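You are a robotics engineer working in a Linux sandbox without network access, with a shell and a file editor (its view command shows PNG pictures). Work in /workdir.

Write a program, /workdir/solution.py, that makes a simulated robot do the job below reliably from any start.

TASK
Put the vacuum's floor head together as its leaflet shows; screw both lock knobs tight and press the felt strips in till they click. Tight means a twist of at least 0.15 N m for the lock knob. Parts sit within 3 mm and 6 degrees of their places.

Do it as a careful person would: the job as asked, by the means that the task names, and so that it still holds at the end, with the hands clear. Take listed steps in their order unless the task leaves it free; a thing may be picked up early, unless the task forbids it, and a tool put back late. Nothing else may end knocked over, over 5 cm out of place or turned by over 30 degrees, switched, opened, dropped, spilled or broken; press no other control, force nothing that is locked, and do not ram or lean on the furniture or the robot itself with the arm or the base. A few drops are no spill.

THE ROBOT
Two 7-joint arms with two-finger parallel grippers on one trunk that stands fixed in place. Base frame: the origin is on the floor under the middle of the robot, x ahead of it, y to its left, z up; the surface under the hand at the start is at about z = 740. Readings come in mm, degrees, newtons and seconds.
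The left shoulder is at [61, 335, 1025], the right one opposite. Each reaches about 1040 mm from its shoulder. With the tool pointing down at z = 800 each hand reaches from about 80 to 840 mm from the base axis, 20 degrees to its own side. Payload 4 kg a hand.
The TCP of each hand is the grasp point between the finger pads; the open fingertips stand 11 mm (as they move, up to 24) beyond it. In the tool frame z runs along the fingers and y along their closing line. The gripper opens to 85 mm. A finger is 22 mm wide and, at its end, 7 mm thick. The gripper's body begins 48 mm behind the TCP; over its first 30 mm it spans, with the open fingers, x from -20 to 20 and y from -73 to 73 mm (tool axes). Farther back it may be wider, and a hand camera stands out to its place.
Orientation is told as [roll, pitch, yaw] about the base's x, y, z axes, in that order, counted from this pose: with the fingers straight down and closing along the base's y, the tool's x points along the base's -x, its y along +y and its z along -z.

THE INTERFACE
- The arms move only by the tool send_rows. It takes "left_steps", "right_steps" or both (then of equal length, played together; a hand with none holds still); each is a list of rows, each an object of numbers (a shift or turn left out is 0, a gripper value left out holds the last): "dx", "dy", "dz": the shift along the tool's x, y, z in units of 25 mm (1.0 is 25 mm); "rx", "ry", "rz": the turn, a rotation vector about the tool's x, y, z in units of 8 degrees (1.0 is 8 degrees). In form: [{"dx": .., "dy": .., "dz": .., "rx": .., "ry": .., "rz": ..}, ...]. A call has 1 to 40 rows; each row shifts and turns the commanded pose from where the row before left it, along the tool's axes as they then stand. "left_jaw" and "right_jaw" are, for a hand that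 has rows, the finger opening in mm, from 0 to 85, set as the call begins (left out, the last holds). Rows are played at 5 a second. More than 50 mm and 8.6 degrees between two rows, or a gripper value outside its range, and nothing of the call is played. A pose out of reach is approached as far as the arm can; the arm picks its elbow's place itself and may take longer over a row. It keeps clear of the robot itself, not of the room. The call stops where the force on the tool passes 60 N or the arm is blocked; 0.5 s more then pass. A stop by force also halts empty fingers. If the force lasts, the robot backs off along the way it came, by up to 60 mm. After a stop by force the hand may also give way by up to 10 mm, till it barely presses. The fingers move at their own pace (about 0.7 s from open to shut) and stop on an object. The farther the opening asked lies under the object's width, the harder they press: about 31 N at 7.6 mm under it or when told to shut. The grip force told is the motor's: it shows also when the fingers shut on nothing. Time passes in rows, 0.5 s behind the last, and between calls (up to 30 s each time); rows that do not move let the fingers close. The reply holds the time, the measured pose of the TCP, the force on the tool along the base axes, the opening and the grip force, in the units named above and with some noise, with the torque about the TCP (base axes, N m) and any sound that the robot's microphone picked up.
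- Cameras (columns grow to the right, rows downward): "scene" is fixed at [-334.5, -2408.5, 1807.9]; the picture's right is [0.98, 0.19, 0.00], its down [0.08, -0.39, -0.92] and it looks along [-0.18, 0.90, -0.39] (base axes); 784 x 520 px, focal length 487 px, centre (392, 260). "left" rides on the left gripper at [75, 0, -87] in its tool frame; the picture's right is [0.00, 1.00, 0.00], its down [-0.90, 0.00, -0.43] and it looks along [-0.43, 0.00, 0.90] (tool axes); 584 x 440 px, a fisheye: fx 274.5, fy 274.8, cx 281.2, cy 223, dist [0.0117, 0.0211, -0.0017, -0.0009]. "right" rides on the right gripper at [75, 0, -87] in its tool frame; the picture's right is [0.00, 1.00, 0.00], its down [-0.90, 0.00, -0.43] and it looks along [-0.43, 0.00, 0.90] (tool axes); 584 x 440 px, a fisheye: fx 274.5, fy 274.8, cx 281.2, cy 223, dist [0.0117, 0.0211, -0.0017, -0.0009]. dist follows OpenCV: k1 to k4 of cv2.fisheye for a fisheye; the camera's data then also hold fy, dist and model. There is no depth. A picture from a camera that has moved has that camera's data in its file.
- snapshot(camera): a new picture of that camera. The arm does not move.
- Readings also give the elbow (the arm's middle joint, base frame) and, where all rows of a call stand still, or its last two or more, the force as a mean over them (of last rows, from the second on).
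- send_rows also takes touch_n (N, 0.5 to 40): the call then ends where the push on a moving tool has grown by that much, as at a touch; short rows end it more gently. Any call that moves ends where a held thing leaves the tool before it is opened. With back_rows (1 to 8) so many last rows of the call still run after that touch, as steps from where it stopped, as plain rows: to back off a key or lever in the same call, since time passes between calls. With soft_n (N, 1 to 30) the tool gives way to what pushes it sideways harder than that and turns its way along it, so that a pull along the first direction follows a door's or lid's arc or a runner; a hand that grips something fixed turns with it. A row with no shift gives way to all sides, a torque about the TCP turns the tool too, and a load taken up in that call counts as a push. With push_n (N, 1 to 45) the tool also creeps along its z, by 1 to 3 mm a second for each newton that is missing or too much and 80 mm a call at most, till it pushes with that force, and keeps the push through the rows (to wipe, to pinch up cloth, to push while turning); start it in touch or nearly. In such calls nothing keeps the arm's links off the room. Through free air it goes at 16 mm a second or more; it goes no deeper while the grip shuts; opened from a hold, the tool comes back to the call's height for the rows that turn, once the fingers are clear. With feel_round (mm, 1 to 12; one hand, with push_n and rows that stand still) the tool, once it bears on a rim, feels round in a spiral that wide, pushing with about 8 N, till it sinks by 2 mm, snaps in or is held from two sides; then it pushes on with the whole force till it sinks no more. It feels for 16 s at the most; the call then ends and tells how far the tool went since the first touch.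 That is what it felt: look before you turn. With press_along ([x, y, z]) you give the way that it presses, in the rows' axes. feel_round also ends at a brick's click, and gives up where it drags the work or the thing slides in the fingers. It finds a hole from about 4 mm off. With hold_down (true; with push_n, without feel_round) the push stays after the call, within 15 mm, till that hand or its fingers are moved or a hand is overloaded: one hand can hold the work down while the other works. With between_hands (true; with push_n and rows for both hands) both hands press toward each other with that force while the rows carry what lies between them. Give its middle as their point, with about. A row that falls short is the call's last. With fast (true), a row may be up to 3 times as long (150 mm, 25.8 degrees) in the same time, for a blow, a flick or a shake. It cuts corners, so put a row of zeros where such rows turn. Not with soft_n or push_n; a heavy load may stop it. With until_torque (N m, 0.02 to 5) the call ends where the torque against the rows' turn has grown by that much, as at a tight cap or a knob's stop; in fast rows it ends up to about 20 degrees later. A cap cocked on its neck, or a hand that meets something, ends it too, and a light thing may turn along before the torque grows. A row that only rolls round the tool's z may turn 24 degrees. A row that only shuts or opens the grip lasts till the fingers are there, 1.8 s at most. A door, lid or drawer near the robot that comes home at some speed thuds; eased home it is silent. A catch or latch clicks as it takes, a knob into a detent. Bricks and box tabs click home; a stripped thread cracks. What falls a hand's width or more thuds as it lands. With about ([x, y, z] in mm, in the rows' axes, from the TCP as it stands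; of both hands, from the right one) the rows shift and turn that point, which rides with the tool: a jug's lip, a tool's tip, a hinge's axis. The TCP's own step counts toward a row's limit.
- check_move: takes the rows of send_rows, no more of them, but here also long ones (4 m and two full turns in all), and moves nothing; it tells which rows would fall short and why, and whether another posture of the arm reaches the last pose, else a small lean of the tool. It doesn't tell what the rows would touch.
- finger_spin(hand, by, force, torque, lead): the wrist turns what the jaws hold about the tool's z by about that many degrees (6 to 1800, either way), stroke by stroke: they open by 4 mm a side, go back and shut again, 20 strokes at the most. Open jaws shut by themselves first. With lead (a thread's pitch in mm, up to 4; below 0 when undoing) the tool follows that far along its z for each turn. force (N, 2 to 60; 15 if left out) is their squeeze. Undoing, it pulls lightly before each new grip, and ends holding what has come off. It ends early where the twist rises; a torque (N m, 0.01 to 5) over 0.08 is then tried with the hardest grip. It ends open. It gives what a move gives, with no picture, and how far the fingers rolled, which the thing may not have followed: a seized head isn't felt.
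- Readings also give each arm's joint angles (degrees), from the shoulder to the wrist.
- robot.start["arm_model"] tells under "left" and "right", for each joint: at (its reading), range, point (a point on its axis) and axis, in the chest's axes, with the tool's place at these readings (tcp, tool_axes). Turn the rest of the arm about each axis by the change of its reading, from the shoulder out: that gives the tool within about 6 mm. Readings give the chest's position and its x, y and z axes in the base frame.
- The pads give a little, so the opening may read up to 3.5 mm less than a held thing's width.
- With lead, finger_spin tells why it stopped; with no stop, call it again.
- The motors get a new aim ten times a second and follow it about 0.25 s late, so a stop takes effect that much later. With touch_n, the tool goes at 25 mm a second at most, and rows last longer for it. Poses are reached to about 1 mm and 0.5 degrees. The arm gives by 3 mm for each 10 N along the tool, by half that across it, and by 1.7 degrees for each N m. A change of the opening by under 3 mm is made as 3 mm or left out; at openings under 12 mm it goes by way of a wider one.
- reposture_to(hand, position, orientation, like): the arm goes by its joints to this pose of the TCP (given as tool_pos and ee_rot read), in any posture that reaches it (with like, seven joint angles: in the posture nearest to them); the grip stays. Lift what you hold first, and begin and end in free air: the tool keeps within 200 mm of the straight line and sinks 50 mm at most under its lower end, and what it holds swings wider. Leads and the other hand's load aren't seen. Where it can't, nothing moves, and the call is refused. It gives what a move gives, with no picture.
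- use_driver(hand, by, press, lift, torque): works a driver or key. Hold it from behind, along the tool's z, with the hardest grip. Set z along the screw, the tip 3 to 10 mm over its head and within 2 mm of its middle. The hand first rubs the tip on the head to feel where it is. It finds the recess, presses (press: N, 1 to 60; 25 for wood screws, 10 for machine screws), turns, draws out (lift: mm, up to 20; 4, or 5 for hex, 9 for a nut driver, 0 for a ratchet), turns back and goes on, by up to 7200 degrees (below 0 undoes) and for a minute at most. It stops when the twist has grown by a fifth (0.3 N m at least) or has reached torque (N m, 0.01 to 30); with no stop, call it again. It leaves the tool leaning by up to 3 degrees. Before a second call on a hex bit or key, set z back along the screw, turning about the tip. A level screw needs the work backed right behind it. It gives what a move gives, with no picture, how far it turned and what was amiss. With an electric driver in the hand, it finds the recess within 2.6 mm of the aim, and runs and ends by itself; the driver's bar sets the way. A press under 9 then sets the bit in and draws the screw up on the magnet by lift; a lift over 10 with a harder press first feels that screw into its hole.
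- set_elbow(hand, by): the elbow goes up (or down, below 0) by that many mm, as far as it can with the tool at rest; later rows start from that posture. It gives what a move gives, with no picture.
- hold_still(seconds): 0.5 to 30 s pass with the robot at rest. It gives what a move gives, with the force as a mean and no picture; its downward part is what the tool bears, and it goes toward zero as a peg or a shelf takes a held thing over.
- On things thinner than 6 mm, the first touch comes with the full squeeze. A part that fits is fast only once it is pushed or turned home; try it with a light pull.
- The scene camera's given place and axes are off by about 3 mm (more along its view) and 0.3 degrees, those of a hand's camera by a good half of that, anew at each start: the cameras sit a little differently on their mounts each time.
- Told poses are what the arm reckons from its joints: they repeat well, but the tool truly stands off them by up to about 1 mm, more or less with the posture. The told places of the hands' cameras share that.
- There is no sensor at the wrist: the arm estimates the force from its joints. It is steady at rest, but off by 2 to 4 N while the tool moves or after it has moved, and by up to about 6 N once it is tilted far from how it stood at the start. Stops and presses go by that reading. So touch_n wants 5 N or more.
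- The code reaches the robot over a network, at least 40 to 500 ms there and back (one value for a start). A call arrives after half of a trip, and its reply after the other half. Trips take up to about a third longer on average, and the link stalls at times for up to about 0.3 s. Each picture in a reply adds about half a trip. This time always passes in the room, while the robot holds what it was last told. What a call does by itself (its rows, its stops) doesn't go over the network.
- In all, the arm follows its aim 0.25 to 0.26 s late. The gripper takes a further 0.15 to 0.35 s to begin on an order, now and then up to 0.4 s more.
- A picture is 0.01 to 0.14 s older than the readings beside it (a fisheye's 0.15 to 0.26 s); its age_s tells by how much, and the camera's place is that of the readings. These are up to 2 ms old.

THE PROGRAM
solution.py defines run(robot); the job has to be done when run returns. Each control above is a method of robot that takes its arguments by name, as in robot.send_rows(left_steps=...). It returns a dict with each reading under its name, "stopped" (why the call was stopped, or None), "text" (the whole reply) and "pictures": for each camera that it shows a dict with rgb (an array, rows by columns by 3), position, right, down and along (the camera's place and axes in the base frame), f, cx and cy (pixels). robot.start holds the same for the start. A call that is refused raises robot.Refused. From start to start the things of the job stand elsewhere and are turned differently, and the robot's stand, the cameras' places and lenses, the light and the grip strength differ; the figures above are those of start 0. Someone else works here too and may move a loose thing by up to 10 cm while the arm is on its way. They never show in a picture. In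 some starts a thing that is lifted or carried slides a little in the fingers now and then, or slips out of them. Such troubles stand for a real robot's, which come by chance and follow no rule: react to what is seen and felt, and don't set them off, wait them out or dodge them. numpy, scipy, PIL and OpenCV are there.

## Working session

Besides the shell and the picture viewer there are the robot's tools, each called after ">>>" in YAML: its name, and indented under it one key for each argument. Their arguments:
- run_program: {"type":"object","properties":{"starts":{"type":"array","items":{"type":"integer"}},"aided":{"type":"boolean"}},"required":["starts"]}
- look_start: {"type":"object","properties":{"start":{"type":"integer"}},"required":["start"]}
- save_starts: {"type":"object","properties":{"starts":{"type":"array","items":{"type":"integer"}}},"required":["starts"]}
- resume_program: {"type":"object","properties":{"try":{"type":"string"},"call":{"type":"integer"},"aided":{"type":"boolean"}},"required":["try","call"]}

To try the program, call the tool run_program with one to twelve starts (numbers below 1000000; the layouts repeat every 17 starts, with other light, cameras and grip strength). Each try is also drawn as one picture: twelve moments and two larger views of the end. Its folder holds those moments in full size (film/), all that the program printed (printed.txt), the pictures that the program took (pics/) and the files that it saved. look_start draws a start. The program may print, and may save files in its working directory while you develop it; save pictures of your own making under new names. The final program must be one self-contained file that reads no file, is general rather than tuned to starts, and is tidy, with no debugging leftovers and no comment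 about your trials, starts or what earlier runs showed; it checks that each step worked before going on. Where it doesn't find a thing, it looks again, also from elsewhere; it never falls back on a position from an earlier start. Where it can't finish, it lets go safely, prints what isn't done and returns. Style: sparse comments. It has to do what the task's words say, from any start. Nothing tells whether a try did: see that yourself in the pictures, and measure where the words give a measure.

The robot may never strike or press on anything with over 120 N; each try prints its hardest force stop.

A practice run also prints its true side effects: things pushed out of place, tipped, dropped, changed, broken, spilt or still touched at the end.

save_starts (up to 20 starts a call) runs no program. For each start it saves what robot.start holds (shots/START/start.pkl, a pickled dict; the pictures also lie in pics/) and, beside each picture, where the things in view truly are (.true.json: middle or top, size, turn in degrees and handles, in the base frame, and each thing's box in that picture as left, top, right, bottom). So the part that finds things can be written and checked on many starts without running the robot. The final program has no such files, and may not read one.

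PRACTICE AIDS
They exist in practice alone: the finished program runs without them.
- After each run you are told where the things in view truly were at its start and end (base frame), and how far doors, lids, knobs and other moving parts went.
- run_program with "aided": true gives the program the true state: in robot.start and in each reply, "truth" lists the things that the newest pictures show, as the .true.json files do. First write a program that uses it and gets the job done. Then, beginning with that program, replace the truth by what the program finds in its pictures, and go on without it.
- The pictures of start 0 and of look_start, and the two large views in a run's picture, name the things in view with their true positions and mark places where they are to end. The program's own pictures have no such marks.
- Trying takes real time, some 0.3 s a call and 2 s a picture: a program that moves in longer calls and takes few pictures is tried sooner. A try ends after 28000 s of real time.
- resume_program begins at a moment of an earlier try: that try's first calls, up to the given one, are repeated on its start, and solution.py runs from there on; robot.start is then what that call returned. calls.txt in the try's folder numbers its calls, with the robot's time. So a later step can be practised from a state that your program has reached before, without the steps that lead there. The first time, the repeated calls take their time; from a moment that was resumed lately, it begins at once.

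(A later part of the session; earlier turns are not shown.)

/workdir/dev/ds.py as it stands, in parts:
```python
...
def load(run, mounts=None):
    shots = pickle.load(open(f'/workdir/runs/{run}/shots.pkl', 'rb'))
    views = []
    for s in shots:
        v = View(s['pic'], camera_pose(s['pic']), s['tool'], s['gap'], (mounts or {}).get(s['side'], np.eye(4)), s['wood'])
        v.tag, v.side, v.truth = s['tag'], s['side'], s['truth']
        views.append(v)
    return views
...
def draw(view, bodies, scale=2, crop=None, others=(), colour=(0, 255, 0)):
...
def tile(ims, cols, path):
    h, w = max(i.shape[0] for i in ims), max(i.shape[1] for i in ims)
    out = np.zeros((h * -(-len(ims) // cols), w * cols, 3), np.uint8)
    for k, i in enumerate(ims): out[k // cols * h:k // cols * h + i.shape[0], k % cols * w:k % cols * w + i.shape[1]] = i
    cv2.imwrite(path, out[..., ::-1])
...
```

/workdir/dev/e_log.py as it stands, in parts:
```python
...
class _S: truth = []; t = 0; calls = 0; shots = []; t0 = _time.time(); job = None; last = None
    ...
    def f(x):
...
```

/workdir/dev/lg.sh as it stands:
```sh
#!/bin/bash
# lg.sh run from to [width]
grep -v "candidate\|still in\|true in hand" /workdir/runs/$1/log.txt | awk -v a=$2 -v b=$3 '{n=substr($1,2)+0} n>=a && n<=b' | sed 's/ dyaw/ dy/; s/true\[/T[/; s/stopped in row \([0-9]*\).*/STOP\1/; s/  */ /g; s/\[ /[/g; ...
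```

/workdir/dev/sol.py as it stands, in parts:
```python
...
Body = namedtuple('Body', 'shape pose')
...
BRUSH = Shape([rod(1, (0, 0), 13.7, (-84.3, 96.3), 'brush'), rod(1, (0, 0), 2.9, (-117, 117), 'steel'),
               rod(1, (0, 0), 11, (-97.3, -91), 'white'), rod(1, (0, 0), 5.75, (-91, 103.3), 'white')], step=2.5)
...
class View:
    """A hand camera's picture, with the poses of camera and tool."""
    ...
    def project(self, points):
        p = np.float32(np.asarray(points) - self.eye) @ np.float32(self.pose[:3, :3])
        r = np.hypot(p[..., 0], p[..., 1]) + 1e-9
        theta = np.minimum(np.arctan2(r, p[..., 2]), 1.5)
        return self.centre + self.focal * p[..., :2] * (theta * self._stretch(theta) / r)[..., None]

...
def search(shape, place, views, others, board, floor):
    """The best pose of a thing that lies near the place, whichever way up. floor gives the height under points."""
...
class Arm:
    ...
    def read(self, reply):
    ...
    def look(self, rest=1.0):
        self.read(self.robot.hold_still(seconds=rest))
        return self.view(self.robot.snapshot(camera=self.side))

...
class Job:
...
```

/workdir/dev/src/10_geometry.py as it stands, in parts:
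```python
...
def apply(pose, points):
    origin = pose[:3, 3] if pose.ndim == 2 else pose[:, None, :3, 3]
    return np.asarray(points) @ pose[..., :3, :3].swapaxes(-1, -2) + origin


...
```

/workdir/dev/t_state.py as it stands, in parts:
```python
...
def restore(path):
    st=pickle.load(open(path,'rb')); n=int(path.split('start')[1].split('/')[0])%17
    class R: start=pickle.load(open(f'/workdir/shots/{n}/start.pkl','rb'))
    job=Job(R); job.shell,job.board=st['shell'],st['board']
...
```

```bash
cd /workdir/runs/014_start60; /workdir/dev/lg.sh 014_start60 90 420 165 | grep "GO\|TROUB\|plan\|down\|seated\|review\|brush roll\|brush motor" | head -70; grep "still in" log.txt | head -5
```

```text
#108 down (0 0) -0.22 [-0.3 0.7 1.2] [0.71 0.16 -0.16 0.06 0.05 0.07] STOP14
#113 seated suction throat @[632.5 59.2 755.9] y0.3 err[0.63 -1.73 1.26] dy 0.3 tilt 1/0 T[632, 61, 772] [0.25 0.22 0.11 -0.06 0.56 0.13] 0.83
#113 ==== GO brush motor real 591
#119 refined brush motor @[658.2 -336.1 748.7] y-54.4 err[-0.17 -1.61 -0.27] dy 0.6 T[652, -339, 759] (0.70 0.72 6554.97)
#119 plan brush motor True right 25.40 49.40 0.07 0.00 [0. 0. 32.28 -0. -0. -90.] [624.43 -3. 768.25]
#122 before grip brush motor @[658.2 -336.1 748.7] y-54.8 err[-0.2 -1.62 -0.31] dy 0.2 T[652, -339, 759] 0.82 0.69 [0.05 0.45]
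#131 in hand brush motor @[658. -336.9 748.3] y-54.6 err[-0.37 -2.47 -0.75] dy 0.4 T[652, -339, 759] [-1.65 0.27 0.11 0.04 -0.04 -0.2] 0.62
#135 in hand brush motor @[623. -2. 799.8] y0.4 err[0.09 -2.76 -1.14] dy 0.4 T[623, -7, 811] [-0.23 -0.11 0.38 0.01 0.01 0.13] 0.66
#140 down (0 0) 1.64 [-0.9 -1.2 1.1] [0.96 -0.19 1.64 -0.06 0.09 0.13] STOP13
#141 down again 1.84 [-1.2 -1.5 1.2] [0.76 -0.4 1.84 0.04 0.09 0.13] STOP8
#144 in hand brush motor @[625.5 -2.6 798.7] y0.1 err[0.49 -3.4 -1.23] dy 0.1 T[625, -7, 810] [-0.24 -0.04 0.18 0.03 -0.22 0.1] 0.64
#149 down (-1.20 0) -1.27 [0. 0.8 6.] [1.42 0.13 -1.27 -0.28 0.11 -0.07] None
#154 seated brush motor @[624.6 -2.9 768.4] y0.9 err[-0.2 -1.75 0.39] dy 0.9 T[625, -9, 778] [0.08 -0.06 0.16 0.08 0.35 0.74] 0.54
#154 ==== GO idler gear real 654
#160 plan idler gear True right 5.80 11.80 0.02 0.00 [-6. 0. 31. -0. -0. -180.] [606.11 -34.93 778.24]
#182 down (0 0) 0.24 [-1.7 1.4 -0.3] [0.75 0.12 0.24 0.06 -0.2 -0.14] STOP14
#187 seated idler gear @[606. -34.2 778.2] y1.1 err[-0.01 -1.22 0.22] dy 1.1 tilt 0/15 T[606, -33, 778] [-0. 0.13 0.07 -0.03 -0. 0.9] 0.72
#187 ==== GO bearing block real 703
#193 plan bearing block True right 22 46 0.03 0.00 [0. -0.5 51.97 0. -0. 90.] [581.55 -50.44 755.64]
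#214 down (0 0) 0.04 [-0.4 1.8 0.3] [0.13 0.13 0.04 -0.02 -0.09 -0.] STOP20
#219 seated bearing block @[582.2 -50.6 755.8] y-0.2 err[0.14 -1.38 1.23] dy -0.2 tilt 1/0 T[582, -49, 772] [0.64 -0.12 0.14 -0.64 -0.29 -0.39] 0.67
#219 ==== GO bearing block real 754
#229 plan bearing block True left 22 46 0.14 0.00 [0. -2.5 51.97 -0. -0. -90.] [580.8 169.54 755.64]
#251 down (0 0) -0.77 [0.2 3.7 7.5] [-0.21 -0.06 -0.77 -0.14 0.04 0.23] None
#256 seated bearing block @[582.8 170.6 755.8] y0.3 err[0.63 -0.34 1.22] dy 0.3 tilt 1/0 T[582, 171, 772] [0.5 0.43 0.05 -0.3 -0.51 0.37] 0.79
#256 ==== GO brush roll real 821
#263 refined brush roll @[716.8 -218.8 773.1] y0.3 err[-0.16 -0.8 0.11] dy 0.3 tilt 0/15 T[717, -218, 773] (0.86 0.57 20848.14)
#266 searched brush roll @[716.8 -206.7 773.1] y-179.8 err[-0.17 11.3 0.12] dy 0.2 tilt 0/15 T[717, -218, 773] (0.85 0.55 27634.32)
#266 plan brush roll True right 34 50 0.09 0.00 [0. 0. 16.55 -0. -0. -90.] [582.14 60.14 778.22]
#269 before grip brush roll @[716.5 -206.5 773.1] y-179.9 err[-0.5 11.53 0.06] dy 0.1 tilt 0/15 T[717, -218, 773] 0.82 0.62 [0.41 0.1]
#278 in hand brush roll @[717.3 -206.6 773.3] y-179.8 err[0.26 11.36 0.28] dy 0.2 tilt 0/16 T[717, -218, 773] [-0.53 0.42 -0.21 0. -0.03 -0.21] 0.56
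#282 in hand brush roll @[580. 61.1 814.5] y0.2 err[0.96 -13.95 0.51] dy 0.2 tilt 0/15 T[579, 75, 814] [-0.1 -0.18 -0.54 -0. -0.24 0.12] 0.55
#288 down (0 0) 7.50 [-0.6 0.5 1.4] [0.43 -1.29 7.5 0. -0.15 -0.19] STOP11
#289 down again 7.50 [0.3 0.6 1.] [1.04 -1.65 7.51 -0.3 -0.05 -0.39] STOP8
#292 in hand brush roll @[584.7 58.5 813.] y-0.8 err[0.72 -13.47 -2.02] dy 0.2 tilt 2/15 T[584, 72, 815] [0.01 0.11 0.12 -0. 2.73 -0.05] 0.42
#298 down (-1.20 0) 11.32 [-0.5 1.6 0.6] [1.88 -0.11 11.27 -0.1 -0.47 0.01] STOP8
#299 down again 7.42 [0. 1.2 0.5] [1.8 -0.91 7.38 -0.2 -0.87 0.11] STOP13
#302 in hand brush roll @[582.9 59.2 812.7] y-0.1 err[0.93 -13.79 -1.29] dy -0.1 tilt 2/15 T[582, 73, 814] [-0.13 -0.01 -0.25 0. 2.54 0.06] 0.45
#308 down (1.20 0) 6.32 [-0.8 0.2 1.6] [-1.65 -0.81 6.47 0.21 -0.31 0.07] STOP12
#309 down again 6.42 [-0.6 -0.3 2.2] [-1.73 -0.58 6.59 0.01 -0.21 0.08] STOP8
#312 in hand brush roll @[582.8 61.3 812.9] y-0.1 err[0.75 -13.69 -2.15] dy -0.1 tilt 2/15 T[582, 75, 815] [-0.34 0.04 -0.13 0. 1.97 0.06] 0.40
#318 down (0 1.20) 6.17 [-0.3 -0.1 0.2] [-0.27 -1.61 6.24 0.03 -0.48 0.2] STOP11
#319 down again 5.97 [-0.9 -0.1 0.1] [-0.4 -1.51 6.05 0.03 -0.58 0.2] STOP9
#322 in hand brush roll @[583.8 60.6 812.8] y-0.0 err[0.83 -13.42 -2.24] dy -0.0 tilt 1/15 T[583, 74, 815] [-0.23 0.04 -0.36 0.01 1.28 0.1] 0.37
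#328 down (0 -1.20) 6.77 [0.1 0.7 0.5] [1.05 0.21 6.69 -0.09 -0.56 0.03] STOP11
#329 down again 6.47 [0.5 3.3 0.1] [0.32 0.48 6.49 0.19 -0.56 -0.17] STOP9
#332 in hand brush roll @[581.5 60. 813.7] y-0.4 err[0.45 -13.98 -1.3] dy -0.4 tilt 1/15 T[581, 74, 815] [-0.07 -0.07 -0.9 0.01 0.98 0.11] 0.37
#338 down (-2.40 0) 11.61 [0. 1.3 0.7] [4.58 0.53 11. 0.3 0.56 -0.1] STOP8
#339 down again 11.61 [-0.3 1.6 0.] [3.89 -0.04 11.12 0.05 0.56 -0.39] STOP9
#342 in hand brush roll @[582.5 58.4 813.2] y0.0 err[0.51 -13.62 -0.84] dy -1.0 tilt 1/14 T[582, 72, 814] [-0.08 -0.02 -0.42 0. 1.04 0.04] 0.39
#348 down (2.40 0) 7.53 [0.8 0.1 0.4] [-1.9 -0.66 7.99 -0.17 -0.18 0.04] STOP12
#349 down again 7.43 [0.8 0.9 0.3] [-1.79 -0.91 7.87 0.23 0.02 0.04] STOP8
#350 TROUBLE the brush roll does not go into its seat
#356 set down 5.62 STOP6
#364 review [0.01 -0.05 -0.06 -0.04 -0.02 0.1] [0.06 0.01 -0.27 0.02 -0.02 0.04] 0.72 @[600.2 60. 751.3] y-0.0 err[0.23 -1.08 0.35] dy -0.0 T[641, 61, 778]
#364 ==== GO brush roll real 1061
#370 refined brush roll @[719.2 -215. 778.9] y2.1 err[1.18 -10. 2.85] dy 2.1 tilt 0/13 T[718, -205, 776] (0.76 0.45 16707.85)
#373 searched brush roll @[717.6 -204. 777.1] y-179.0 err[-0.35 1.03 1.14] dy 1.0 tilt 0/13 T[718, -205, 776] (0.83 0.42 26506.33)
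#373 TROUBLE the brush roll is no longer where it was
#381 review [-0.18 -0.2 -0.05 -0.03 -0.03 0.12] [-0.17 -0.12 -0.12 -0.01 -0.04 -0.] 0.73 @[600.1 59.8 751.2] y-0.0 err[0.06 -1.19 0.24] dy -0.0 T[641, 61, 778]
#381 ==== GO brush roll real 1107
#399 searched brush roll @[718. -205.8 765.2] y-179.6 err[-0.02 -0.8 -10.79] dy 0.4 tilt 0/13 T[718, -205, 776] (0.87 0.40 20412.19)
#408 searched brush roll @[716.2 -135.8 772.7] y-179.2 err[-1.79 69.21 -3.29] dy 0.8 tilt 0/13 T[718, -205, 776] (0.54 0.26 15859.12)
#417 searched brush roll @[676.9 8.3 764.8] y24.3 err[-41.1 213.32 -11.15] dy 24.3 tilt 0/13 T[718, -205, 776] (0.19 0.13 2033.66)
#364 t736   still in suction throat 0.82 0.74 5439.36
#364 t736   still in brush motor 0.62 0.55 3375.68
#364 t736   still in idler gear 0.71 0.31 491.38
#364 t736   still in bearing block 0.76 -0.25 1069.10
#364 t736   still in bearing block 0.78 -0.20 1219.03
```

```bash
cd /workdir/dev; cat > rs.py <<'EOF'
"""views from a logged run"""
from ds import *
import os
from PIL import Image
sol.note=lambda *a: None
class Run:
    def __init__(s, run):
        s.dir=f'/workdir/runs/{run}'; s.shots={x['call']:x for x in pickle.load(open(s.dir+'/shots.pkl','rb'))}
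        s.files=sorted(f for f in os.listdir(s.dir+'/pics') if f.endswith('.png'))
        s.calls=[l.split() for l in open(s.dir+'/calls.txt') if l[0].isdigit()]
    def file(s, call):
        snaps=[int(c[0]) for c in s.calls if c[-1]=='snapshot']
        return snaps[sorted(s.shots).index(call)]
    def view(s, call):
        x=s.shots[call]; pic=dict(x['pic']); pic['rgb']=np.array(Image.open(f"{s.dir}/pics/{s.file(call):03d}_{x['side']}.png").convert('RGB'))
        v=View(pic,x['told'],x['tool'],x['gap'],x['mount'],x['wood']); v.shot=x; return v
    def views(s,a,b): return [s.view(c) for c in s.shots if a<=c<=b]
    def job(s, call):
        x=s.shots[call]; n=int(s.dir.split('start')[1])%17
        class R: start=pickle.load(open(f'/workdir/shots/{n}/start.pkl','rb'))
        job=Job(R); job.shell,job.board=x['shell'],x['board']
        for p,(name,pose,held,seat) in zip(job.parts,x['parts']): p.pose,p.held,p.seat=pose,held,seat
        job.working=[a for a in job.arms if a.side==x['side']][0]
        return job
EOF
python3 - <<'EOF'
from rs import *
r=Run('014_start60'); print(r.files[:8], [c for c in r.shots if 256<c<270], r.calls[:3])
vs=r.views(257,269); job=r.job(263); b=[p for p in job.parts if p.shape is BRUSH][0]
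tile([v.rgb for v in vs],2,'/tmp/a.png')
EOF
```

```text
['000_left.png', '000_right.png', '000_scene.png', '004_left.png', '010_left.png', '014_left.png', '018_left.png', '022_left.png'] [260, 263, 266, 269] [['1', '7.8', 's', 'send_rows'], ['2', '9.6', 's', 'hold_still'], ['3', '9.8', 's', 'snapshot']]Traceback (most recent call last):
  File "<stdin>", line 3, in <module>
  File "/workdir/dev/rs.py", line 17, in views
    def views(s,a,b): return [s.view(c) for c in s.shots if a<=c<=b]
                              ~~~~~~^^^
  File "/workdir/dev/rs.py", line 15, in view
    x=s.shots[call]; pic=dict(x['pic']); pic['rgb']=np.array(Image.open(f"{s.dir}/pics/{s.file(call):03d}_{x['side']}.png").convert('RGB'))
                                                             ~~~~~~~~~~^^^^^^^^^^^^^^^^^^^^^^^^^^^^^^^^^^^^^^^^^^^^^^^^^^^^
    fp = builtins.open(filename, "rb")
FileNotFoundError: [Errno 2] No such file or directory: '/workdir/runs/014_start60/pics/260_right.png'
```

View /tmp/a.png

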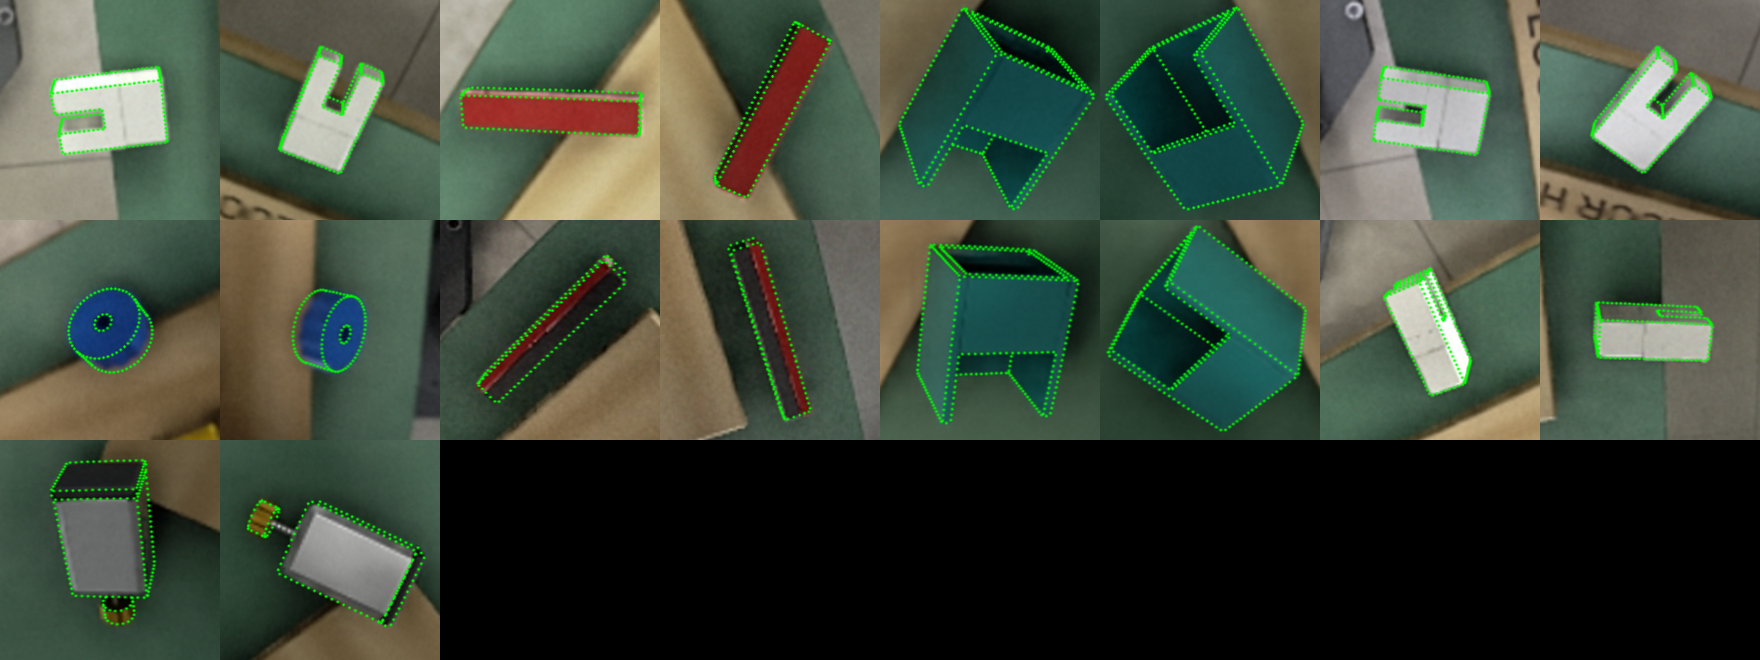

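```bash
cd /workdir/dev; python3 - <<'EOF'
s=open('rs.py').read()
s=s.replace("s.files=sorted(f for f in os.listdir(s.dir+'/pics') if f.endswith('.png'))","s.files=sorted((f for f in os.listdir(s.dir+'/pics') if f.endswith('.png') and not f.startswith('000_')),key=lambda f:int(f.split('_')[0]))")
s=s.replace("""        snaps=[int(c[0]) for c in s.calls if c[-1]=='snapshot']
        return snaps[sorted(s.shots).index(call)]""","""        return s.files[len(s.files)-len(s.shots)+sorted(s.shots).index(call)]""")
s=s.replace("""f"{s.dir}/pics/{s.file(call):03d}_{x['side']}.png\"""","""f"{s.dir}/pics/{s.file(call)}\"""")
open('rs.py','w').write(s)
EOF
python3 - <<'EOF'
from rs import *
r=Run('014_start60'); print(len(r.files),len(r.shots))
vs=r.views(257,269); job=r.job(263); b=[p for p in job.parts if p.shape is BRUSH][0]
ims=[]
for v in vs[:3]:
    uv=v.project(apply(b.pose,[(0,-125,0),(0,125,0)]))
    for k,c in enumerate(v.project(apply(b.pose,[(0,-98,0),(0,102,0)]))):
        for d in (0,1):
            im=draw(v,[Body(BRUSH,b.pose)] if d else [],3)
            ims.append(cv2.getRectSubPix(im,(300,300),(float(c[0]*3),float(c[1]*3))))
tile(ims,4,'/tmp/b.png')
EOF
```

```text
130 130
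```

View /tmp/b.png

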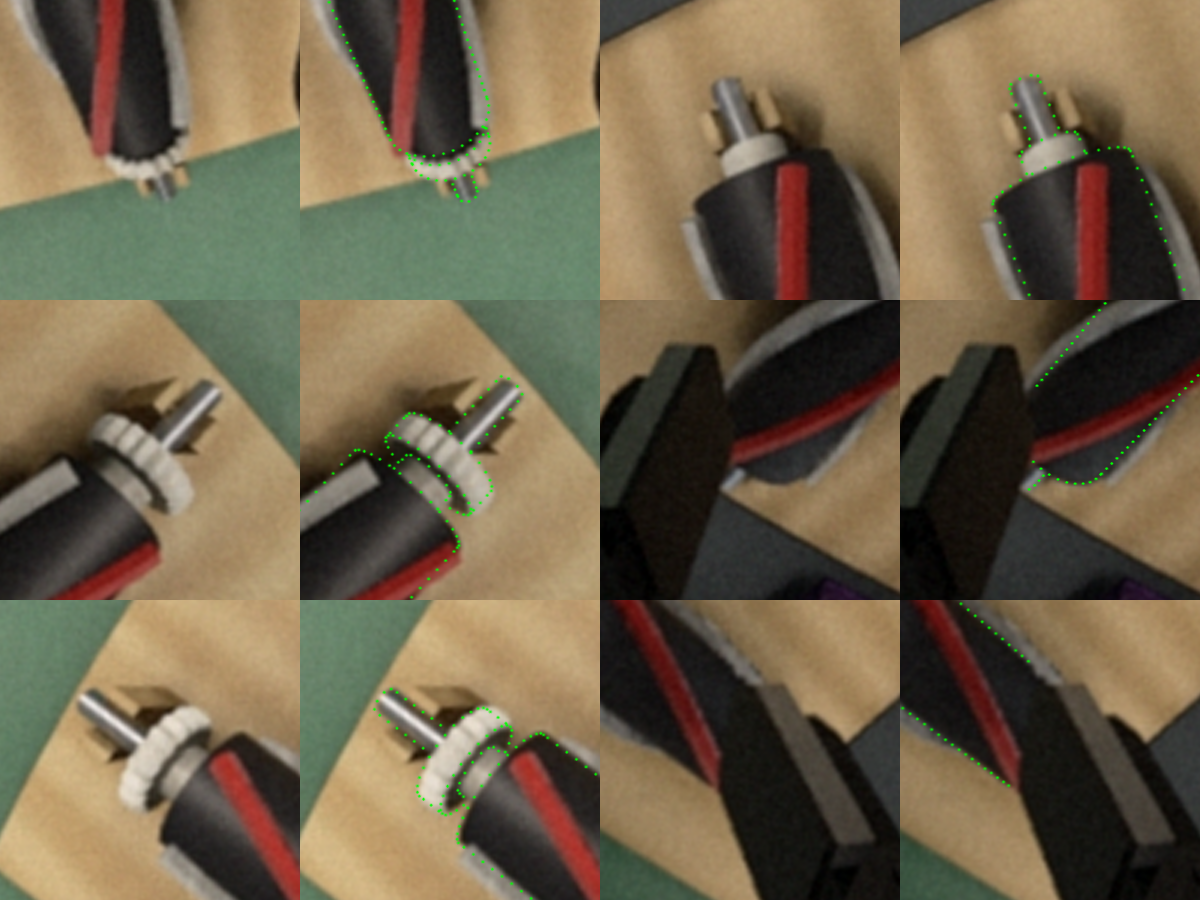

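```bash
cd /workdir/runs/014_start65; grep -n "GO" log.txt | cut -d' ' -f1,5-6 | tr '\n' ';'; echo; /workdir/dev/lg.sh 014_start65 395 560 170 | grep -v "^#[0-9]* shell" | head -48
```

```text
27:#78 suction throat;42:#110 brush motor;55:#206 brush motor;70:#239 idler gear;85:#272 bearing block;106:#313 bearing block;127:#355 brush roll;142:#389 rear wheel;201:#490 rear wheel;260:#611 rear wheel;319:#723 rear wheel;335:#763 rear wheel;395:#881 rear wheel;455:#998 rear wheel;470:#1033 front roller;485:#1066 front roller;517:#1114 sole plate;533:#1151 lock knob;543:#1181 lock knob;567:#1229 lock knob;577:#1259 lock knob;610:#1305 lock knob;637:#1363 felt strip;654:#1404 felt strip;
#395 refined rear wheel @[463.4 -148.7 775.6] y0.2 err[1.36 1.29 -0.36] dy 0.2 tilt 0/15 T[462, -150, 776] (0.61 0.73 6151.64)
#395 plan rear wheel True right 13.80 37.80 0.14 0.00 [0. 0. 32.73 -0. -0. -180.] [590.55 73.78 786.21]
#398 before grip rear wheel @[463.2 -148.8 775.9] y0.0 err[1.23 1.16 -0.13] dy 0.0 tilt 0/15 T[462, -150, 776] 0.79 0.84 [0.3 0.2]
#404 at grip [0.19 0.19 0.01 0.29 -0.1 0.09] None
#405 gripped 14.00 28.40 [-1.7 0.2 0.5] [0.09 0.09 0.11 0.29 0.4 0.09]
#407 in hand rear wheel @[463.3 -147.9 775.5] y0.2 err[1.3 1.09 -0.52] dy 0.2 tilt 0/15 T[462, -149, 776] [-0.75 0.74 -0.18 0.03 0. -0.03] 0.78
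#411 in hand rear wheel @[589.6 76.1 830.2] y0.1 err[1.58 1.1 0.2] dy 0.1 tilt 1/15 T[588, 75, 830] [0.25 0.05 -0.65 -0.06 -0. 0.07] 0.75
#415 at entry [0.57 -0.77 -0.82 -0.18 0.3 0.03] None
#417 down (0 0) 28.79 [-1.1 0.1 -0.7] [-0.51 -0.06 28.79 0.42 -0.2 0.03] STOP6
#418 down again 28.89 [-0.7 0.3 -0.4] [-0.51 0.04 28.89 0.42 -0.2 0.03] STOP7
#421 in hand rear wheel @[592.2 76.9 829.7] y-0.5 err[2.25 0.94 0.68] dy -0.5 tilt 1/15 T[590, 76, 829] [0.29 0.01 -0.37 -0.01 -0. 0.01] 0.77
#425 at entry [0.41 0.13 -0.23 -0.17 0.3 -0.07] None
#426 down (-1.20 0) 30.19 [-1.5 0. 0.] [1.82 0.58 30.18 -0.07 -0.2 0.03] STOP7
#427 down again 30.09 [-1.2 0.2 -0.4] [1.27 0.64 30.08 -0.17 -0.3 -0.07] STOP8
#430 in hand rear wheel @[590.7 76.6 829.3] y-0.5 err[2.67 1.56 1.26] dy -0.5 tilt 1/15 T[588, 75, 828] [0.12 -0.02 -0.22 -0.01 0. 0.07] 0.75
#434 at entry [1. -0.17 -0.17 0.34 -0.1 -0.06] None
#435 down (1.20 0) 28.83 [-1.7 0.7 0.5] [-1. -1.01 28.83 -0.06 -0.2 -0.16] STOP8
#436 down again 28.93 [-1.5 0.5 0.8] [-1. -0.91 28.93 -0.06 -0.2 -0.16] STOP7
#439 in hand rear wheel @[592.1 76.1 829.7] y-0.5 err[2.12 1.15 0.71] dy -0.5 tilt 0/15 T[590, 75, 829] [0.04 -0.01 -0.09 0.03 0. -0.06] 0.79
#443 at entry [0.24 -0.16 0.11 -0.09 -0.3 -0.25] None
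#447 down (0 1.20) 1.61 [-1.3 1.2 1.3] [-0.36 -1.35 1.62 -0.09 -0. -0.25] STOP14
#448 down again 1.51 [-1.6 1. 1.4] [-0.25 -1.25 1.52 -0.09 -0. -0.25] STOP8
#451 in hand rear wheel @[590.9 74.7 829.7] y-0.8 err[1.94 0.72 1.68] dy -0.8 tilt 0/15 T[589, 74, 828] [0.02 0.05 -0.03 -0.08 -0. 0.15] 0.80
#455 at entry [0.78 0.08 -0.29 -0.01 0.1 0.04] None
#456 down (0 -1.20) 29.92 [-1.9 1.4 0.5] [0.09 1.84 29.92 -0.01 0. 0.04] STOP8
#457 down again 29.92 [-2.1 1.3 0.5] [0.09 1.74 29.92 -0.01 0. 0.04] STOP8
#460 in hand rear wheel @[591.4 77.9 828.8] y-0.2 err[2.43 0.93 0.82] dy -0.2 tilt 0/15 T[589, 77, 828] [0. 0.03 -0.03 0. -0. -0.07] 0.84
#464 at entry [-0.21 0.76 -0.07 -0.01 0. 0.12] None
#465 down (-2.40 0) 30.34 [-0.7 1.3 1.] [2.8 -0.08 30.32 -0.01 0. 0.12] STOP8
#466 down again 30.34 [-0.7 1.2 1.1] [2.8 -0.18 30.32 -0.01 0. 0.12] STOP8
#469 in hand rear wheel @[589.5 76.4 829.4] y-0.2 err[2.5 1.4 1.37] dy -0.2 tilt 0/15 T[587, 75, 828] [-0.02 -0.02 0.05 -0.03 -0. -0.01] 0.77
#473 at entry [-0.77 -0.22 0.19 0.02 0. 0.14] None
#474 down (2.40 0) 29.17 [-0.5 0.9 -0.2] [-1.42 -0.97 29.18 0.02 0.1 0.14] STOP9
#475 down again 28.67 [-0.2 0.9 -0.6] [-1.68 -1.17 28.68 0.02 0. 0.14] STOP8
#476 TROUBLE the rear wheel does not go into its seat
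#482 set down 1.15 STOP7
#490 review [0.2 -0.22 -0.04 -0.03 -0.03 0.1] [0.18 -0.14 -0.02 0.01 -0.03 -0.06] 0.82 @[501.3 113.1 750.9] y-0.4 err[1.33 0.78 -0.08] dy -0.4 T[541, 112, 778]
#490 ==== GO rear wheel real 1305
#497 refined rear wheel @[464. -148. 776.] y0.2 err[2.03 0.97 -0.04] dy 0.2 tilt 0/15 T[462, -149, 776] (0.70 0.75 6155.44)
#497 plan rear wheel True left 13.80 37.80 0.02 0.00 [0. 0. 32.73 -0. -0. -180.] [591.05 74.42 785.7]
#500 before grip rear wheel @[464.1 -147.9 776.2] y0.3 err[2.09 1.09 0.17] dy 0.3 tilt 0/15 T[462, -149, 776] 0.82 0.84 [0.25 0.14]
#506 at grip [-0.82 0.42 0.31 0.23 0.1 0.09] None
#507 gripped 14.00 33.10 [-0.7 0. 0.8] [-0.71 -0.38 -0.4 0.23 -0.1 0.09]
#509 in hand rear wheel @[463.8 -148. 775.8] y0.6 err[1.83 1. -0.2] dy 0.6 tilt 0/15 T[462, -149, 776] [-1.98 0.5 -0.12 0.08 -0. -0.2] 0.80
#513 in hand rear wheel @[593.4 75.8 829.9] y-0.3 err[1.45 0.8 0.89] dy 0.7 tilt 0/15 T[592, 75, 829] [0.33 0.07 -0.83 0.02 -0. -0.05] 0.73
#517 at entry [-0.36 0.13 0.6 -0.1 -0.2 -0.18] None
#521 down (0 0) 1.71 [-0.4 0.6 3.] [0.73 -0.59 1.71 -0. 0. -0.08] STOP14
#522 down again 1.71 [0. 0.4 2.7] [0.74 -0.49 1.71 -0. 0. -0.08] STOP6
```

```bash
cd /workdir/runs; cat > /workdir/dev/t_down.py <<'EOF'
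import re,sys,glob,collections
out=collections.defaultdict(list)
for run in sorted(sum((glob.glob('/workdir/runs/'+a+'_start*') for a in sys.argv[1:]),[])):
    name=side=None; seq=[]
    for l in open(run+'/log.txt'):
        if '==== GO' in l or 'END' in l:
            if seq: out[name].append(run[-2:].strip('t')+side[0]+':'+'/'.join(seq))
            seq=[]; name=l.split('GO ')[-1].split(' real')[0]
        elif ' plan ' in l: side='left' if ' left ' in l else 'right'
        elif re.search(r' down \(',l):
            m=re.search(r'down \((.*?)\) (\S+) \[.*?\] \[(.*?)\]',l); v=[float(x) for x in m[3].split()]
            seq.append('%.1f'%float(m[2])+('(%.1f,%.1f)'%(v[0],v[1]) if name=='rear wheel' else ''))
for k,v in out.items(): print(k,' '.join(v))
EOF
python3 /workdir/dev/t_down.py 013 014
```

```text
suction throat 34l:-0.3 40r:-0.0 48r:0.1 53r:-0.2 56r:-0.2 57r:1.2 59r:-0.4 60r:-0.2 61r:-0.3 64r:7.6 65r:-0.2 66r:-0.3
brush motor 34r:2.0/2.6/-0.2 40r:-0.9 48r:2.6/2.2/5.5/-0.5 53r:1.1 56r:3.2/2.8/5.3/1.9/0.8 57r:2.2/1.0 59r:-0.3 60r:1.6/-1.3 61r:-0.1 64r:1.8/-0.8 65r:-0.1 66r:-1.2
idler gear 34l:-0.2 40l:-0.0 48r:-0.1 53r:0.8 56r:0.9 57r:0.2 59l:0.9 60r:0.2 61r:-0.5 64r:-0.8 65r:0.5 66r:0.0
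bearing block 34l:0.1 34l:0.4 40r:-0.0 40r:-0.3 48r:-0.2 48l:-0.4 56r:-0.7 56l:-0.4 57r:0.1 57r:-0.1 59l:0.3 59l:-0.0 60r:0.0 60l:-0.8 61r:-0.5 61l:-0.5 64r:10.0/-0.5 65r:11.4/-0.6 65l:12.6/0.5 66r:-0.3 66l:-0.3
brush roll 34r:-0.7 40r:-0.1 48r:-0.1 56r:-0.7 57r:-1.0 59r:-0.2 60r:7.5/11.3/6.3/6.2/6.8/11.6/7.5 61r:-0.1 65r:0.1 66r:0.4
rear wheel 34r:4.6(0.9,0.2)/5.2(1.0,0.2)/7.2(-1.4,-0.1)/0.0(1.2,0.4) 34l:4.8(0.3,0.1)/4.0(-0.1,0.1)/5.0(-0.2,-0.2)/-0.5(0.7,-0.2) 40r:-0.3(-0.4,-0.1) 40r:-0.3(-1.0,-0.3) 48r:5.1(-0.3,-0.3)/0.2(2.4,3.7) 48l:28.3(-1.9,-2.1)/28.0(-4.0,-2.8)/28.2(-5.4,-3.2)/28.3(-7.2,-4.0)/28.1(-8.9,-4.7)/27.8(-11.1,-4.8)/26.2(-15.9,-5.6)/20.8(-4.0,-0.2) 48l:20.7(-2.5,1.0)/13.8(-1.6,1.2)/11.6(-0.5,0.2)/-3.4(-2.0,2.0) 56l:1.0(0.1,-0.2) 56l:0.3(-0.2,-0.1) 57r:27.5(-0.2,-0.1)/-2.6(1.0,-0.2) 57r:28.5(-0.4,0.1)/28.3(0.5,-0.3)/28.9(-1.1,-0.2)/1.2(-0.1,-0.7) 59r:0.4(-0.6,-0.1) 61l:0.5(-0.1,-1.6) 61l:1.4(-0.4,0.2) 65r:28.8(-0.5,-0.1)/30.2(1.8,0.6)/28.8(-1.0,-1.0)/1.6(-0.4,-1.4)/29.9(0.1,1.8)/30.3(2.8,-0.1)/29.2(-1.4,-1.0) 65l:1.7(0.7,-0.6)/2.0(1.3,-0.0)/8.6(-1.0,-0.2)/2.2(0.4,-1.6)/2.5(0.2,1.3)/2.7(1.2,-0.5)/10.1(-2.5,-0.3) 65l:1.8(-0.2,0.8)/9.0(1.8,-0.2)/28.9(-0.8,0.1)/6.0(-0.6,-0.7)/29.4(-0.0,0.5)/9.7(2.8,0.0)/2.1(-1.8,-0.2) 65r:0.4(0.1,-0.5) 65l:7.9(-0.4,-0.5)/1.7(1.2,-0.4)/7.1(0.1,-0.7)/2.2(0.6,-0.9)/30.9(-0.6,1.0)/2.3(1.3,-0.3)/9.7(-2.3,-0.5) 65l:1.8(0.6,-0.3)/2.0(0.9,-0.2)/8.0(-0.9,-0.4)/2.0(0.4,-1.0)/29.7(0.2,-0.0)/1.9(1.9,0.0)/9.5(-2.7,-0.8) 65l:1.3(1.0,-0.4) 66r:0.2(-0.2,0.3) 66l:0.9(-1.0,-0.4)
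front roller 34l:-0.8 34l:-1.5 40l:0.2 40l:-0.2 56l:0.3 56l:-0.6 57l:-0.1 57l:4.3/-0.3 61l:1.1 61l:0.7 65l:0.3 65l:4.6/-0.3 66l:0.7 66l:-0.3
sole plate 34l:0.9 40l:0.6 56l:0.8 61l:1.2 65l:9.8 66l:1.1
lock knob 34l:6.0 34l:5.9 40l:6.5 40l:6.2 56l:5.2 56l:5.5 61l:8.7 61l:5.5 65r:10.1/7.9 65r:10.1/7.7 65l:8.8 66l:5.8 66l:6.0
felt strip 34r:0.1 34l:1.1 40r:1.0 56l:0.9 56l:1.0 61l:0.9 61l:0.7 65l:2.3 65l:2.6 66l:1.7 66l:1.4
```

```bash
cd /workdir/dev; ./lg.sh 014_start65 1181 1305 160 | grep -v "^#[0-9]* \(shell\|at \|refined\|before\)" | head -40; grep -A3 "^122[01] " ../runs/014_start65/calls.txt | head -5
```

```text
#1181 ==== GO lock knob real 2822
#1190 plan lock knob True right 25.40 49.40 0.02 0.00 [0. 0. 26.78 0. -0. 90.] [550.77 26.65 794.54]
#1200 gripped 25.20 42.90 [-1.1 0.4 -0.2] [-0.2 0.11 -0.14 0.02 -0. -0.19]
#1202 in hand lock knob @[455. -239.3 748.7] y159.9 err[1.03 0.68 -0.44] dy -14.1 T[454, -240, 755] [-1.5 0.8 0.01 -0.02 -0.04 -0.] 0.66
#1206 in hand lock knob @[551.1 29. 820.3] y93.4 err[1.06 1.06 -0.81] dy -14.6 T[550, 28, 827] [-0.4 0.06 0.38 -0.02 -0.35 -0.] 0.67
#1211 down (0 0) 10.06 [-0.9 0.1 0.6] [-0.32 0.27 10.06 0.24 0.39 0.04] STOP10
#1212 down again 10.06 [-0.9 0.2 0.4] [-0.54 0.56 10.06 0.24 0.39 0.04] STOP8
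#1215 in hand lock knob @[551.2 28.3 820.1] y92.9 err[0.3 1.29 -0.98] dy -14.1 tilt 1/0 T[551, 27, 827] [-0.43 -0.05 0.46 0.02 -0.51 0.] 0.64
#1220 down (-1.20 0) 7.88 [-1.3 -0.4 0.4] [2.24 -0.24 7.9 0.02 0.2 -0.02] STOP11
#1221 reply finger_spin ['fingers rolled: 150.0', 'strokes: 2', 'stopped: the grip shut on nothing']
#1221 stop the grip shut on nothing
#1221 spin 150.00 the grip shut on nothing [550.44 28.71 828.71]
#1221 TROUBLE the lock knob did not get tight
#1229 review [-0.4 0.64 0.02 -0.02 0.01 -0.19] [-0.31 0.29 -0.09 0.02 -0.05 -0.13] 0.71 @[497.8 124.2 751.4] y2.8 err[1.68 0.24 0.46] dy -0.2 T[537, 126, 778]
#1229 ==== GO lock knob real 2963
#1238 searched lock knob @[337.7 271.3 746.6] y-18.8 err[1.55 1.26 -0.19] dy 17.2 tilt 45/44 T[332, 270, 751] (0.72 0.66 4483.86)
#1238 plan lock knob False right 25.40 49.40 21.62 23.00 [0. 9.68 29.31 -18.04 -18.04 -88.68] [375.32 281.26 749.03]
#1248 gripped 25.20 42.60 [-1.2 -0.1 0.] [-0.04 0.1 0.68 0.15 -0.4 0.]
#1250 in hand lock knob @[337.2 272.5 746.3] y-88.9 err[1.11 1.52 -0.48] dy -52.9 tilt 44/43 T[332, 271, 751] [-1.28 0.78 -0.04 -0.06 -0.5 0.05] 0.67
#1257 set down 1.70 STOP10
#1259 ==== GO lock knob real 3030
#1265 plan lock knob True right 25.40 49.40 0.04 0.00 [0. 0. 26.78 -0. -0. -90.] [550.56 26.71 794.42]
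#1275 gripped 25.20 43.00 [-0.4 0.3 0.4] [-0.08 -0.08 -0.39 0.15 -0.01 -0.04]
#1277 in hand lock knob @[377.1 282.8 748.8] y-130.2 err[1.07 1.82 -0.34] dy -15.2 T[376, 281, 755] [-0.54 0.71 0.01 0.07 -0.01 0.] 0.62
#1281 in hand lock knob @[550.9 28. 819.4] y-117.5 err[0.95 0.99 -0.74] dy -15.5 T[550, 27, 826] [-0.56 0.23 0.53 -0.07 -0.68 -0.] 0.64
#1286 down (0 0) 10.11 [-0.9 0.6 0.6] [-0.85 -0.5 10.11 -0. 0.2 0.18] STOP10
#1287 down again 10.11 [-1. 0.5 0.7] [-0.89 -0.36 10.11 -0. 0.2 0.18] STOP8
#1290 in hand lock knob @[551.7 28.7 819.3] y-117.0 err[0.7 1.65 -1.82] dy -15.0 tilt 0/1 T[551, 27, 827] [-0.38 -0.09 0.57 0.02 -0.23 0.] 0.65
#1295 down (-1.20 0) 7.73 [-3.3 -1. 2.3] [1.63 -0.79 7.75 0.17 0.13 0.09] STOP11
#1296 reply finger_spin ['fingers rolled: 840.0', 'strokes: 6']
#1296 spin 840.00 [550.54 26.41 828.01]
#1297 reply finger_spin ['fingers rolled: 720.0', 'strokes: 5']
#1297 spin 720.00 [549.64 26.11 825.81]
#1298 reply finger_spin ['fingers rolled: 720.0', 'strokes: 5']
#1298 spin 720.00 [549.54 26.11 824.71]
#1299 reply finger_spin ['fingers rolled: 12.0', 'strokes: 2', 'stopped: the twist at the wrist rose to the torque asked for']
#1299 stop the twist at the wrist rose to the torque asked for
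#1299 spin 12.00 the twist at the wrist rose to the torque asked for [550.04 25.31 824.81]
#1300 reply finger_spin ['fingers rolled: 7.0', 'strokes: 2', 'stopped: the twist at the wrist rose to the torque asked for']
#1300 stop the twist at the wrist rose to the torque asked for
1220 2490.1 s send_rows
1221 2512.5 s finger_spin
1222 2514.8 s send_rows
1223 2517.1 s send_rows
1224 2521.8 s send_rows
```

```bash
cd /workdir/dev; for r in 014_start56 014_start57 014_start66; do echo == $r; ./lg.sh $r 0 2000 165 | grep -B4 "TROUB" | grep -v "^--"; done
```

```text
== 014_start56
#391 refined front roller @[432. -99.9 768.7] y1.7 err[-0. 0.1 -0.34] dy 1.7 tilt 0/15 T[432, -100, 769] (0.82 0.72 2526.04)
#391 plan front roller True left 19.80 25.80 0.00 0.00 [0. 0. 30.57 -0. -0. -180.] [497.39 90.91 787.8]
#394 before grip front roller @[431.8 -99.7 768.8] y0.5 err[-0.21 0.26 -0.22] dy 0.5 tilt 0/15 T[432, -100, 769] 0.87 0.80 [0.29 1.14]
#401 at grip [0.1 0.03 -2.94 0.26 -0.2 0.29] None
#401 TROUBLE something is in the way at the front roller
#666 plan felt strip True left 11.70 35.70 0.07 0.00 [0. 0. 29.25 -0. -0. -90.] [564.86 218.21 794.97]
#669 before grip felt strip @[408.9 489.5 747.8] y-2.3 err[-0.14 -0.5 -1.57] dy -0.3 T[409, 490, 754] 0.92 0.92 [0.23 0.16]
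#675 at grip [-0.02 0.1 -0.03 -0.02 0.04 -0.26] None
#676 gripped 2.90 0.10 [0.1 2.3 3.] [-0.01 0.2 -0.03 -0.02 0.04 -0.26]
#676 TROUBLE the felt strip was not gripped well
#684 review [-0.46 0.35 0.01 -0. 0.02 -0.01] [-0.33 -0.07 -0.03 0.01 0.01 0.03] 0.64 @[546.9 160.3 751.9] y-0.6 err[-0.06 0.92 0.94] dy 0.4 T[588, 159, 778]
#684 ==== GO felt strip real 2251
#690 refined felt strip @[410.5 489.4 747.7] y-3.9 err[-90.48 -18.65 -1.61] dy -6.9 T[501, 508, 754] (-0.99 0.01 -3687.20)
#693 searched felt strip @[343.4 520.5 779.] y-112.0 err[-153.28 10.76 24.95] dy 65.0 tilt 90/0 T[501, 508, 754] (0.00 0.07 -2205.21)
#693 TROUBLE the felt strip is no longer where it was
== 014_start57
#90 before grip suction throat @[643.1 -334.7 745.5] y112.0 err[1.6 -0.44 -1.12] dy -0.0 tilt 20/20 T[647, -332, 763] 0.76 0.68 [0.21 0.39]
#96 at grip [0.57 -0.07 -0.08 -0.12 0.16 -0.1] None
#97 gripped 40.20 27.10 [-0.4 0.2 1.7] [0.66 0. 0.11 -0.12 0.16 -0.1]
#99 in hand suction throat @[646.2 -333.1 744.8] y112.1 err[2.04 0.14 -1.12] dy 0.1 tilt 10/19 T[647, -332, 763] [-0.14 -0.34 -0.09 -0.02 -0.12 -0.18] 0.32
#100 TROUBLE the suction throat slipped in the hand
#321 seated bearing block @[431.8 122.1 755.1] y-0.8 err[0.78 0.26 0.59] dy -0.8 tilt 1/0 T[431, 122, 772] [-0.67 0.38 0.07 -0.53 -0.2 -0.78] 0.66
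#321 ==== GO brush roll real 948
#327 refined brush roll @[568.3 -267.7 772.1] y0.3 err[1.27 0.32 -0.94] dy 0.3 tilt 0/15 T[567, -268, 773] (0.84 0.58 21323.65)
#330 searched brush roll @[568. -270.4 763.8] y0.7 err[0.99 -2.37 -9.19] dy 0.7 tilt 0/15 T[567, -268, 773] (0.83 0.37 26845.36)
#330 TROUBLE the brush roll is no longer where it was
#684 at grip [0.18 0.46 -0.22 -0.04 0.08 0.09] None
#685 gripped 8.00 29.60 [0.3 1.5 -0.1] [0.28 0.26 -0.22 -0.04 0.08 0.09]
#687 in hand sole plate @[475.9 289. 762.9] y0.9 err[0.9 1.4 -0.08] dy 0.9 T[502, 288, 769] [-0.71 0.01 -0.43 -0.01 0.08 -0.24] 0.78
#689 stop STOP16
#689 TROUBLE the left hand did not get there: STOP16
== 014_start66
#93 at grip [0.76 -0.61 -0.08 0.09 -0.1 0.33] None
#94 gripped 37.80 40.00 [1.2 0.9 0.6] [0.73 -0.52 0.12 0.09 -0.1 0.33]
#96 in hand suction throat @[393.6 153.1 749.3] y-66.6 err[-0.37 -0.03 0.7] dy 0.4 T[394, 153, 766] [-0.48 -0.72 0.18 0.02 -0.08 0.32] 0.74
#98 stop STOP5
#98 TROUBLE the right hand did not get there: STOP5
#168 before grip brush motor @[352. -360. 743.7] y76.0 err[-1.45 0.98 -1.27] dy 1.0 tilt 25/29 T[360, -367, 754] 0.61 0.61 [1. 0.75]
#174 at grip [-0.06 0.56 0.3 -0.08 0.01 0.15] None
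#175 gripped 27.70 35.00 [0.2 -0.9 1.1] [0. 0.34 0.67 -0.08 0.11 0.12]
#177 in hand brush motor @[351.2 -362.7 743.5] y76.9 err[-1.8 -0.11 -0.92] dy -0.1 tilt 16/26 T[360, -367, 754] [0.2 0.09 -0.08 0.07 -0.26 0.05] 0.45
#178 TROUBLE the brush motor slipped in the hand
```

```bash
cd /workdir/dev; ./lg.sh 014_start64 220 345 150 | grep -v "^#[0-9]* \(shell\|at \|in hand\|gripped\)" | head -24; python3 - <<'EOF'
from rs import *
r=Run('014_start64'); cs=[c for c in r.shots if 300<c<330]; print(cs)
vs=r.views(cs[-4],cs[-1])
tile([v.rgb for v in vs],2,'/tmp/b.png')
EOF
```

```text
#221 refined bearing block @[342.8 -117.2 749.2] y62.8 err[0.78 -0.23 0.62] dy -0.2 T[342, -117, 766] (0.60 0.81 3310.39)
#221 plan bearing block True right 22 46 0.05 0.00 [0. -0.5 51.97 0. -0. 90.] [483.54 -49.55 754.96]
#224 before grip bearing block @[343.2 -117.4 749.3] y61.8 err[1.31 -0.35 0.7] dy -1.2 T[342, -117, 766] 0.23 0.83 [0.54 1.06]
#235 stop STOP20
#235 TROUBLE the right hand did not get there: STOP20
#243 review [0.17 -0.2 -0. -0.04 -0.04 -0.01] [0.09 -0.21 -0.02 -0.04 -0.06 -0.03] 0.81 @[501.7 60.2 750.9] y-0.1 err[0.68 -0.81 -0.02] dy -0.1 T[542,
#243 ==== GO bearing block real 792
#249 refined bearing block @[413.7 194.9 748.7] y74.0 err[0.69 -0.09 0.19] dy -0.0 T[413, 195, 766] (0.71 0.80 3740.85)
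#249 plan bearing block True right 22 46 0.02 0.00 [0. -0.5 51.97 0. -0. 90.] [483.56 -49.75 754.94]
#252 before grip bearing block @[413.8 194.8 748.7] y73.5 err[0.77 -0.22 0.2] dy -0.5 T[413, 195, 766] 0.43 0.77 [0.15 0.52]
#270 down (0 0) 9.98 [0.8 0.2 0.9] [-0.01 0. 9.98 0. -0.08 -0.] STOP10
#271 down again 10.18 [0.8 0.1 0.9] [-0.11 -0.1 10.18 0. -0.08 -0.] STOP6
#279 down (-1.20 0) -0.46 [0.4 0.8 0.1] [1.09 -0.19 -0.44 0.08 -0.03 -0.07] STOP21
#284 seated bearing block @[485.2 -49.4 755.5] y-0.2 err[1.22 -0.29 0.96] dy -0.2 T[484, -49, 772] [0.24 0.16 0.05 -0.37 0.21 -0.41] 0.79
#284 ==== GO bearing block real 866
#302 searched bearing block @[479.6 -29.6 760.7] y10.9 err[0.32 -0.42 -0.3] dy 67.9 tilt 90/90 T[476, -12, 761] (0.69 0.89 8081.31)
#308 refined bearing block @[479.6 -29.4 760.7] y10.7 err[0.32 -0.3 -0.28] dy 67.7 tilt 90/90 T[476, -12, 761] (0.67 0.89 5464.23)
#311 searched bearing block @[479.5 -29.5 760.5] y10.8 err[0.25 -0.4 -0.52] dy 67.8 tilt 90/90 T[476, -12, 761] (0.73 0.89 8299.26)
#311 TROUBLE no grip reaches the bearing block
#319 review [-0.34 -0.14 -0.05 -0.07 -0.02 -0.07] [-0.28 -0.14 -0.43 -0.07 -0.05 0.01] 0.80 @[502.2 60.4 751.] y0.2 err[1.2 -0.46 0.06] dy 0.2 T[542, 
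#319 ==== GO bearing block real 1040
#325 refined bearing block @[479.7 -29.4 760.6] y-168.8 err[0.27 -0.32 -0.41] dy 68.2 tilt 90/90 T[476, -12, 761] (0.66 0.87 5500.34)
#328 searched bearing block @[479.6 -29.6 760.4] y11.0 err[0.26 -0.46 -0.58] dy 68.0 tilt 90/90 T[476, -12, 761] (0.71 0.87 8258.46)
#328 TROUBLE no grip reaches the bearing block
[302, 305, 308, 311, 316, 319, 322, 325, 328]
```

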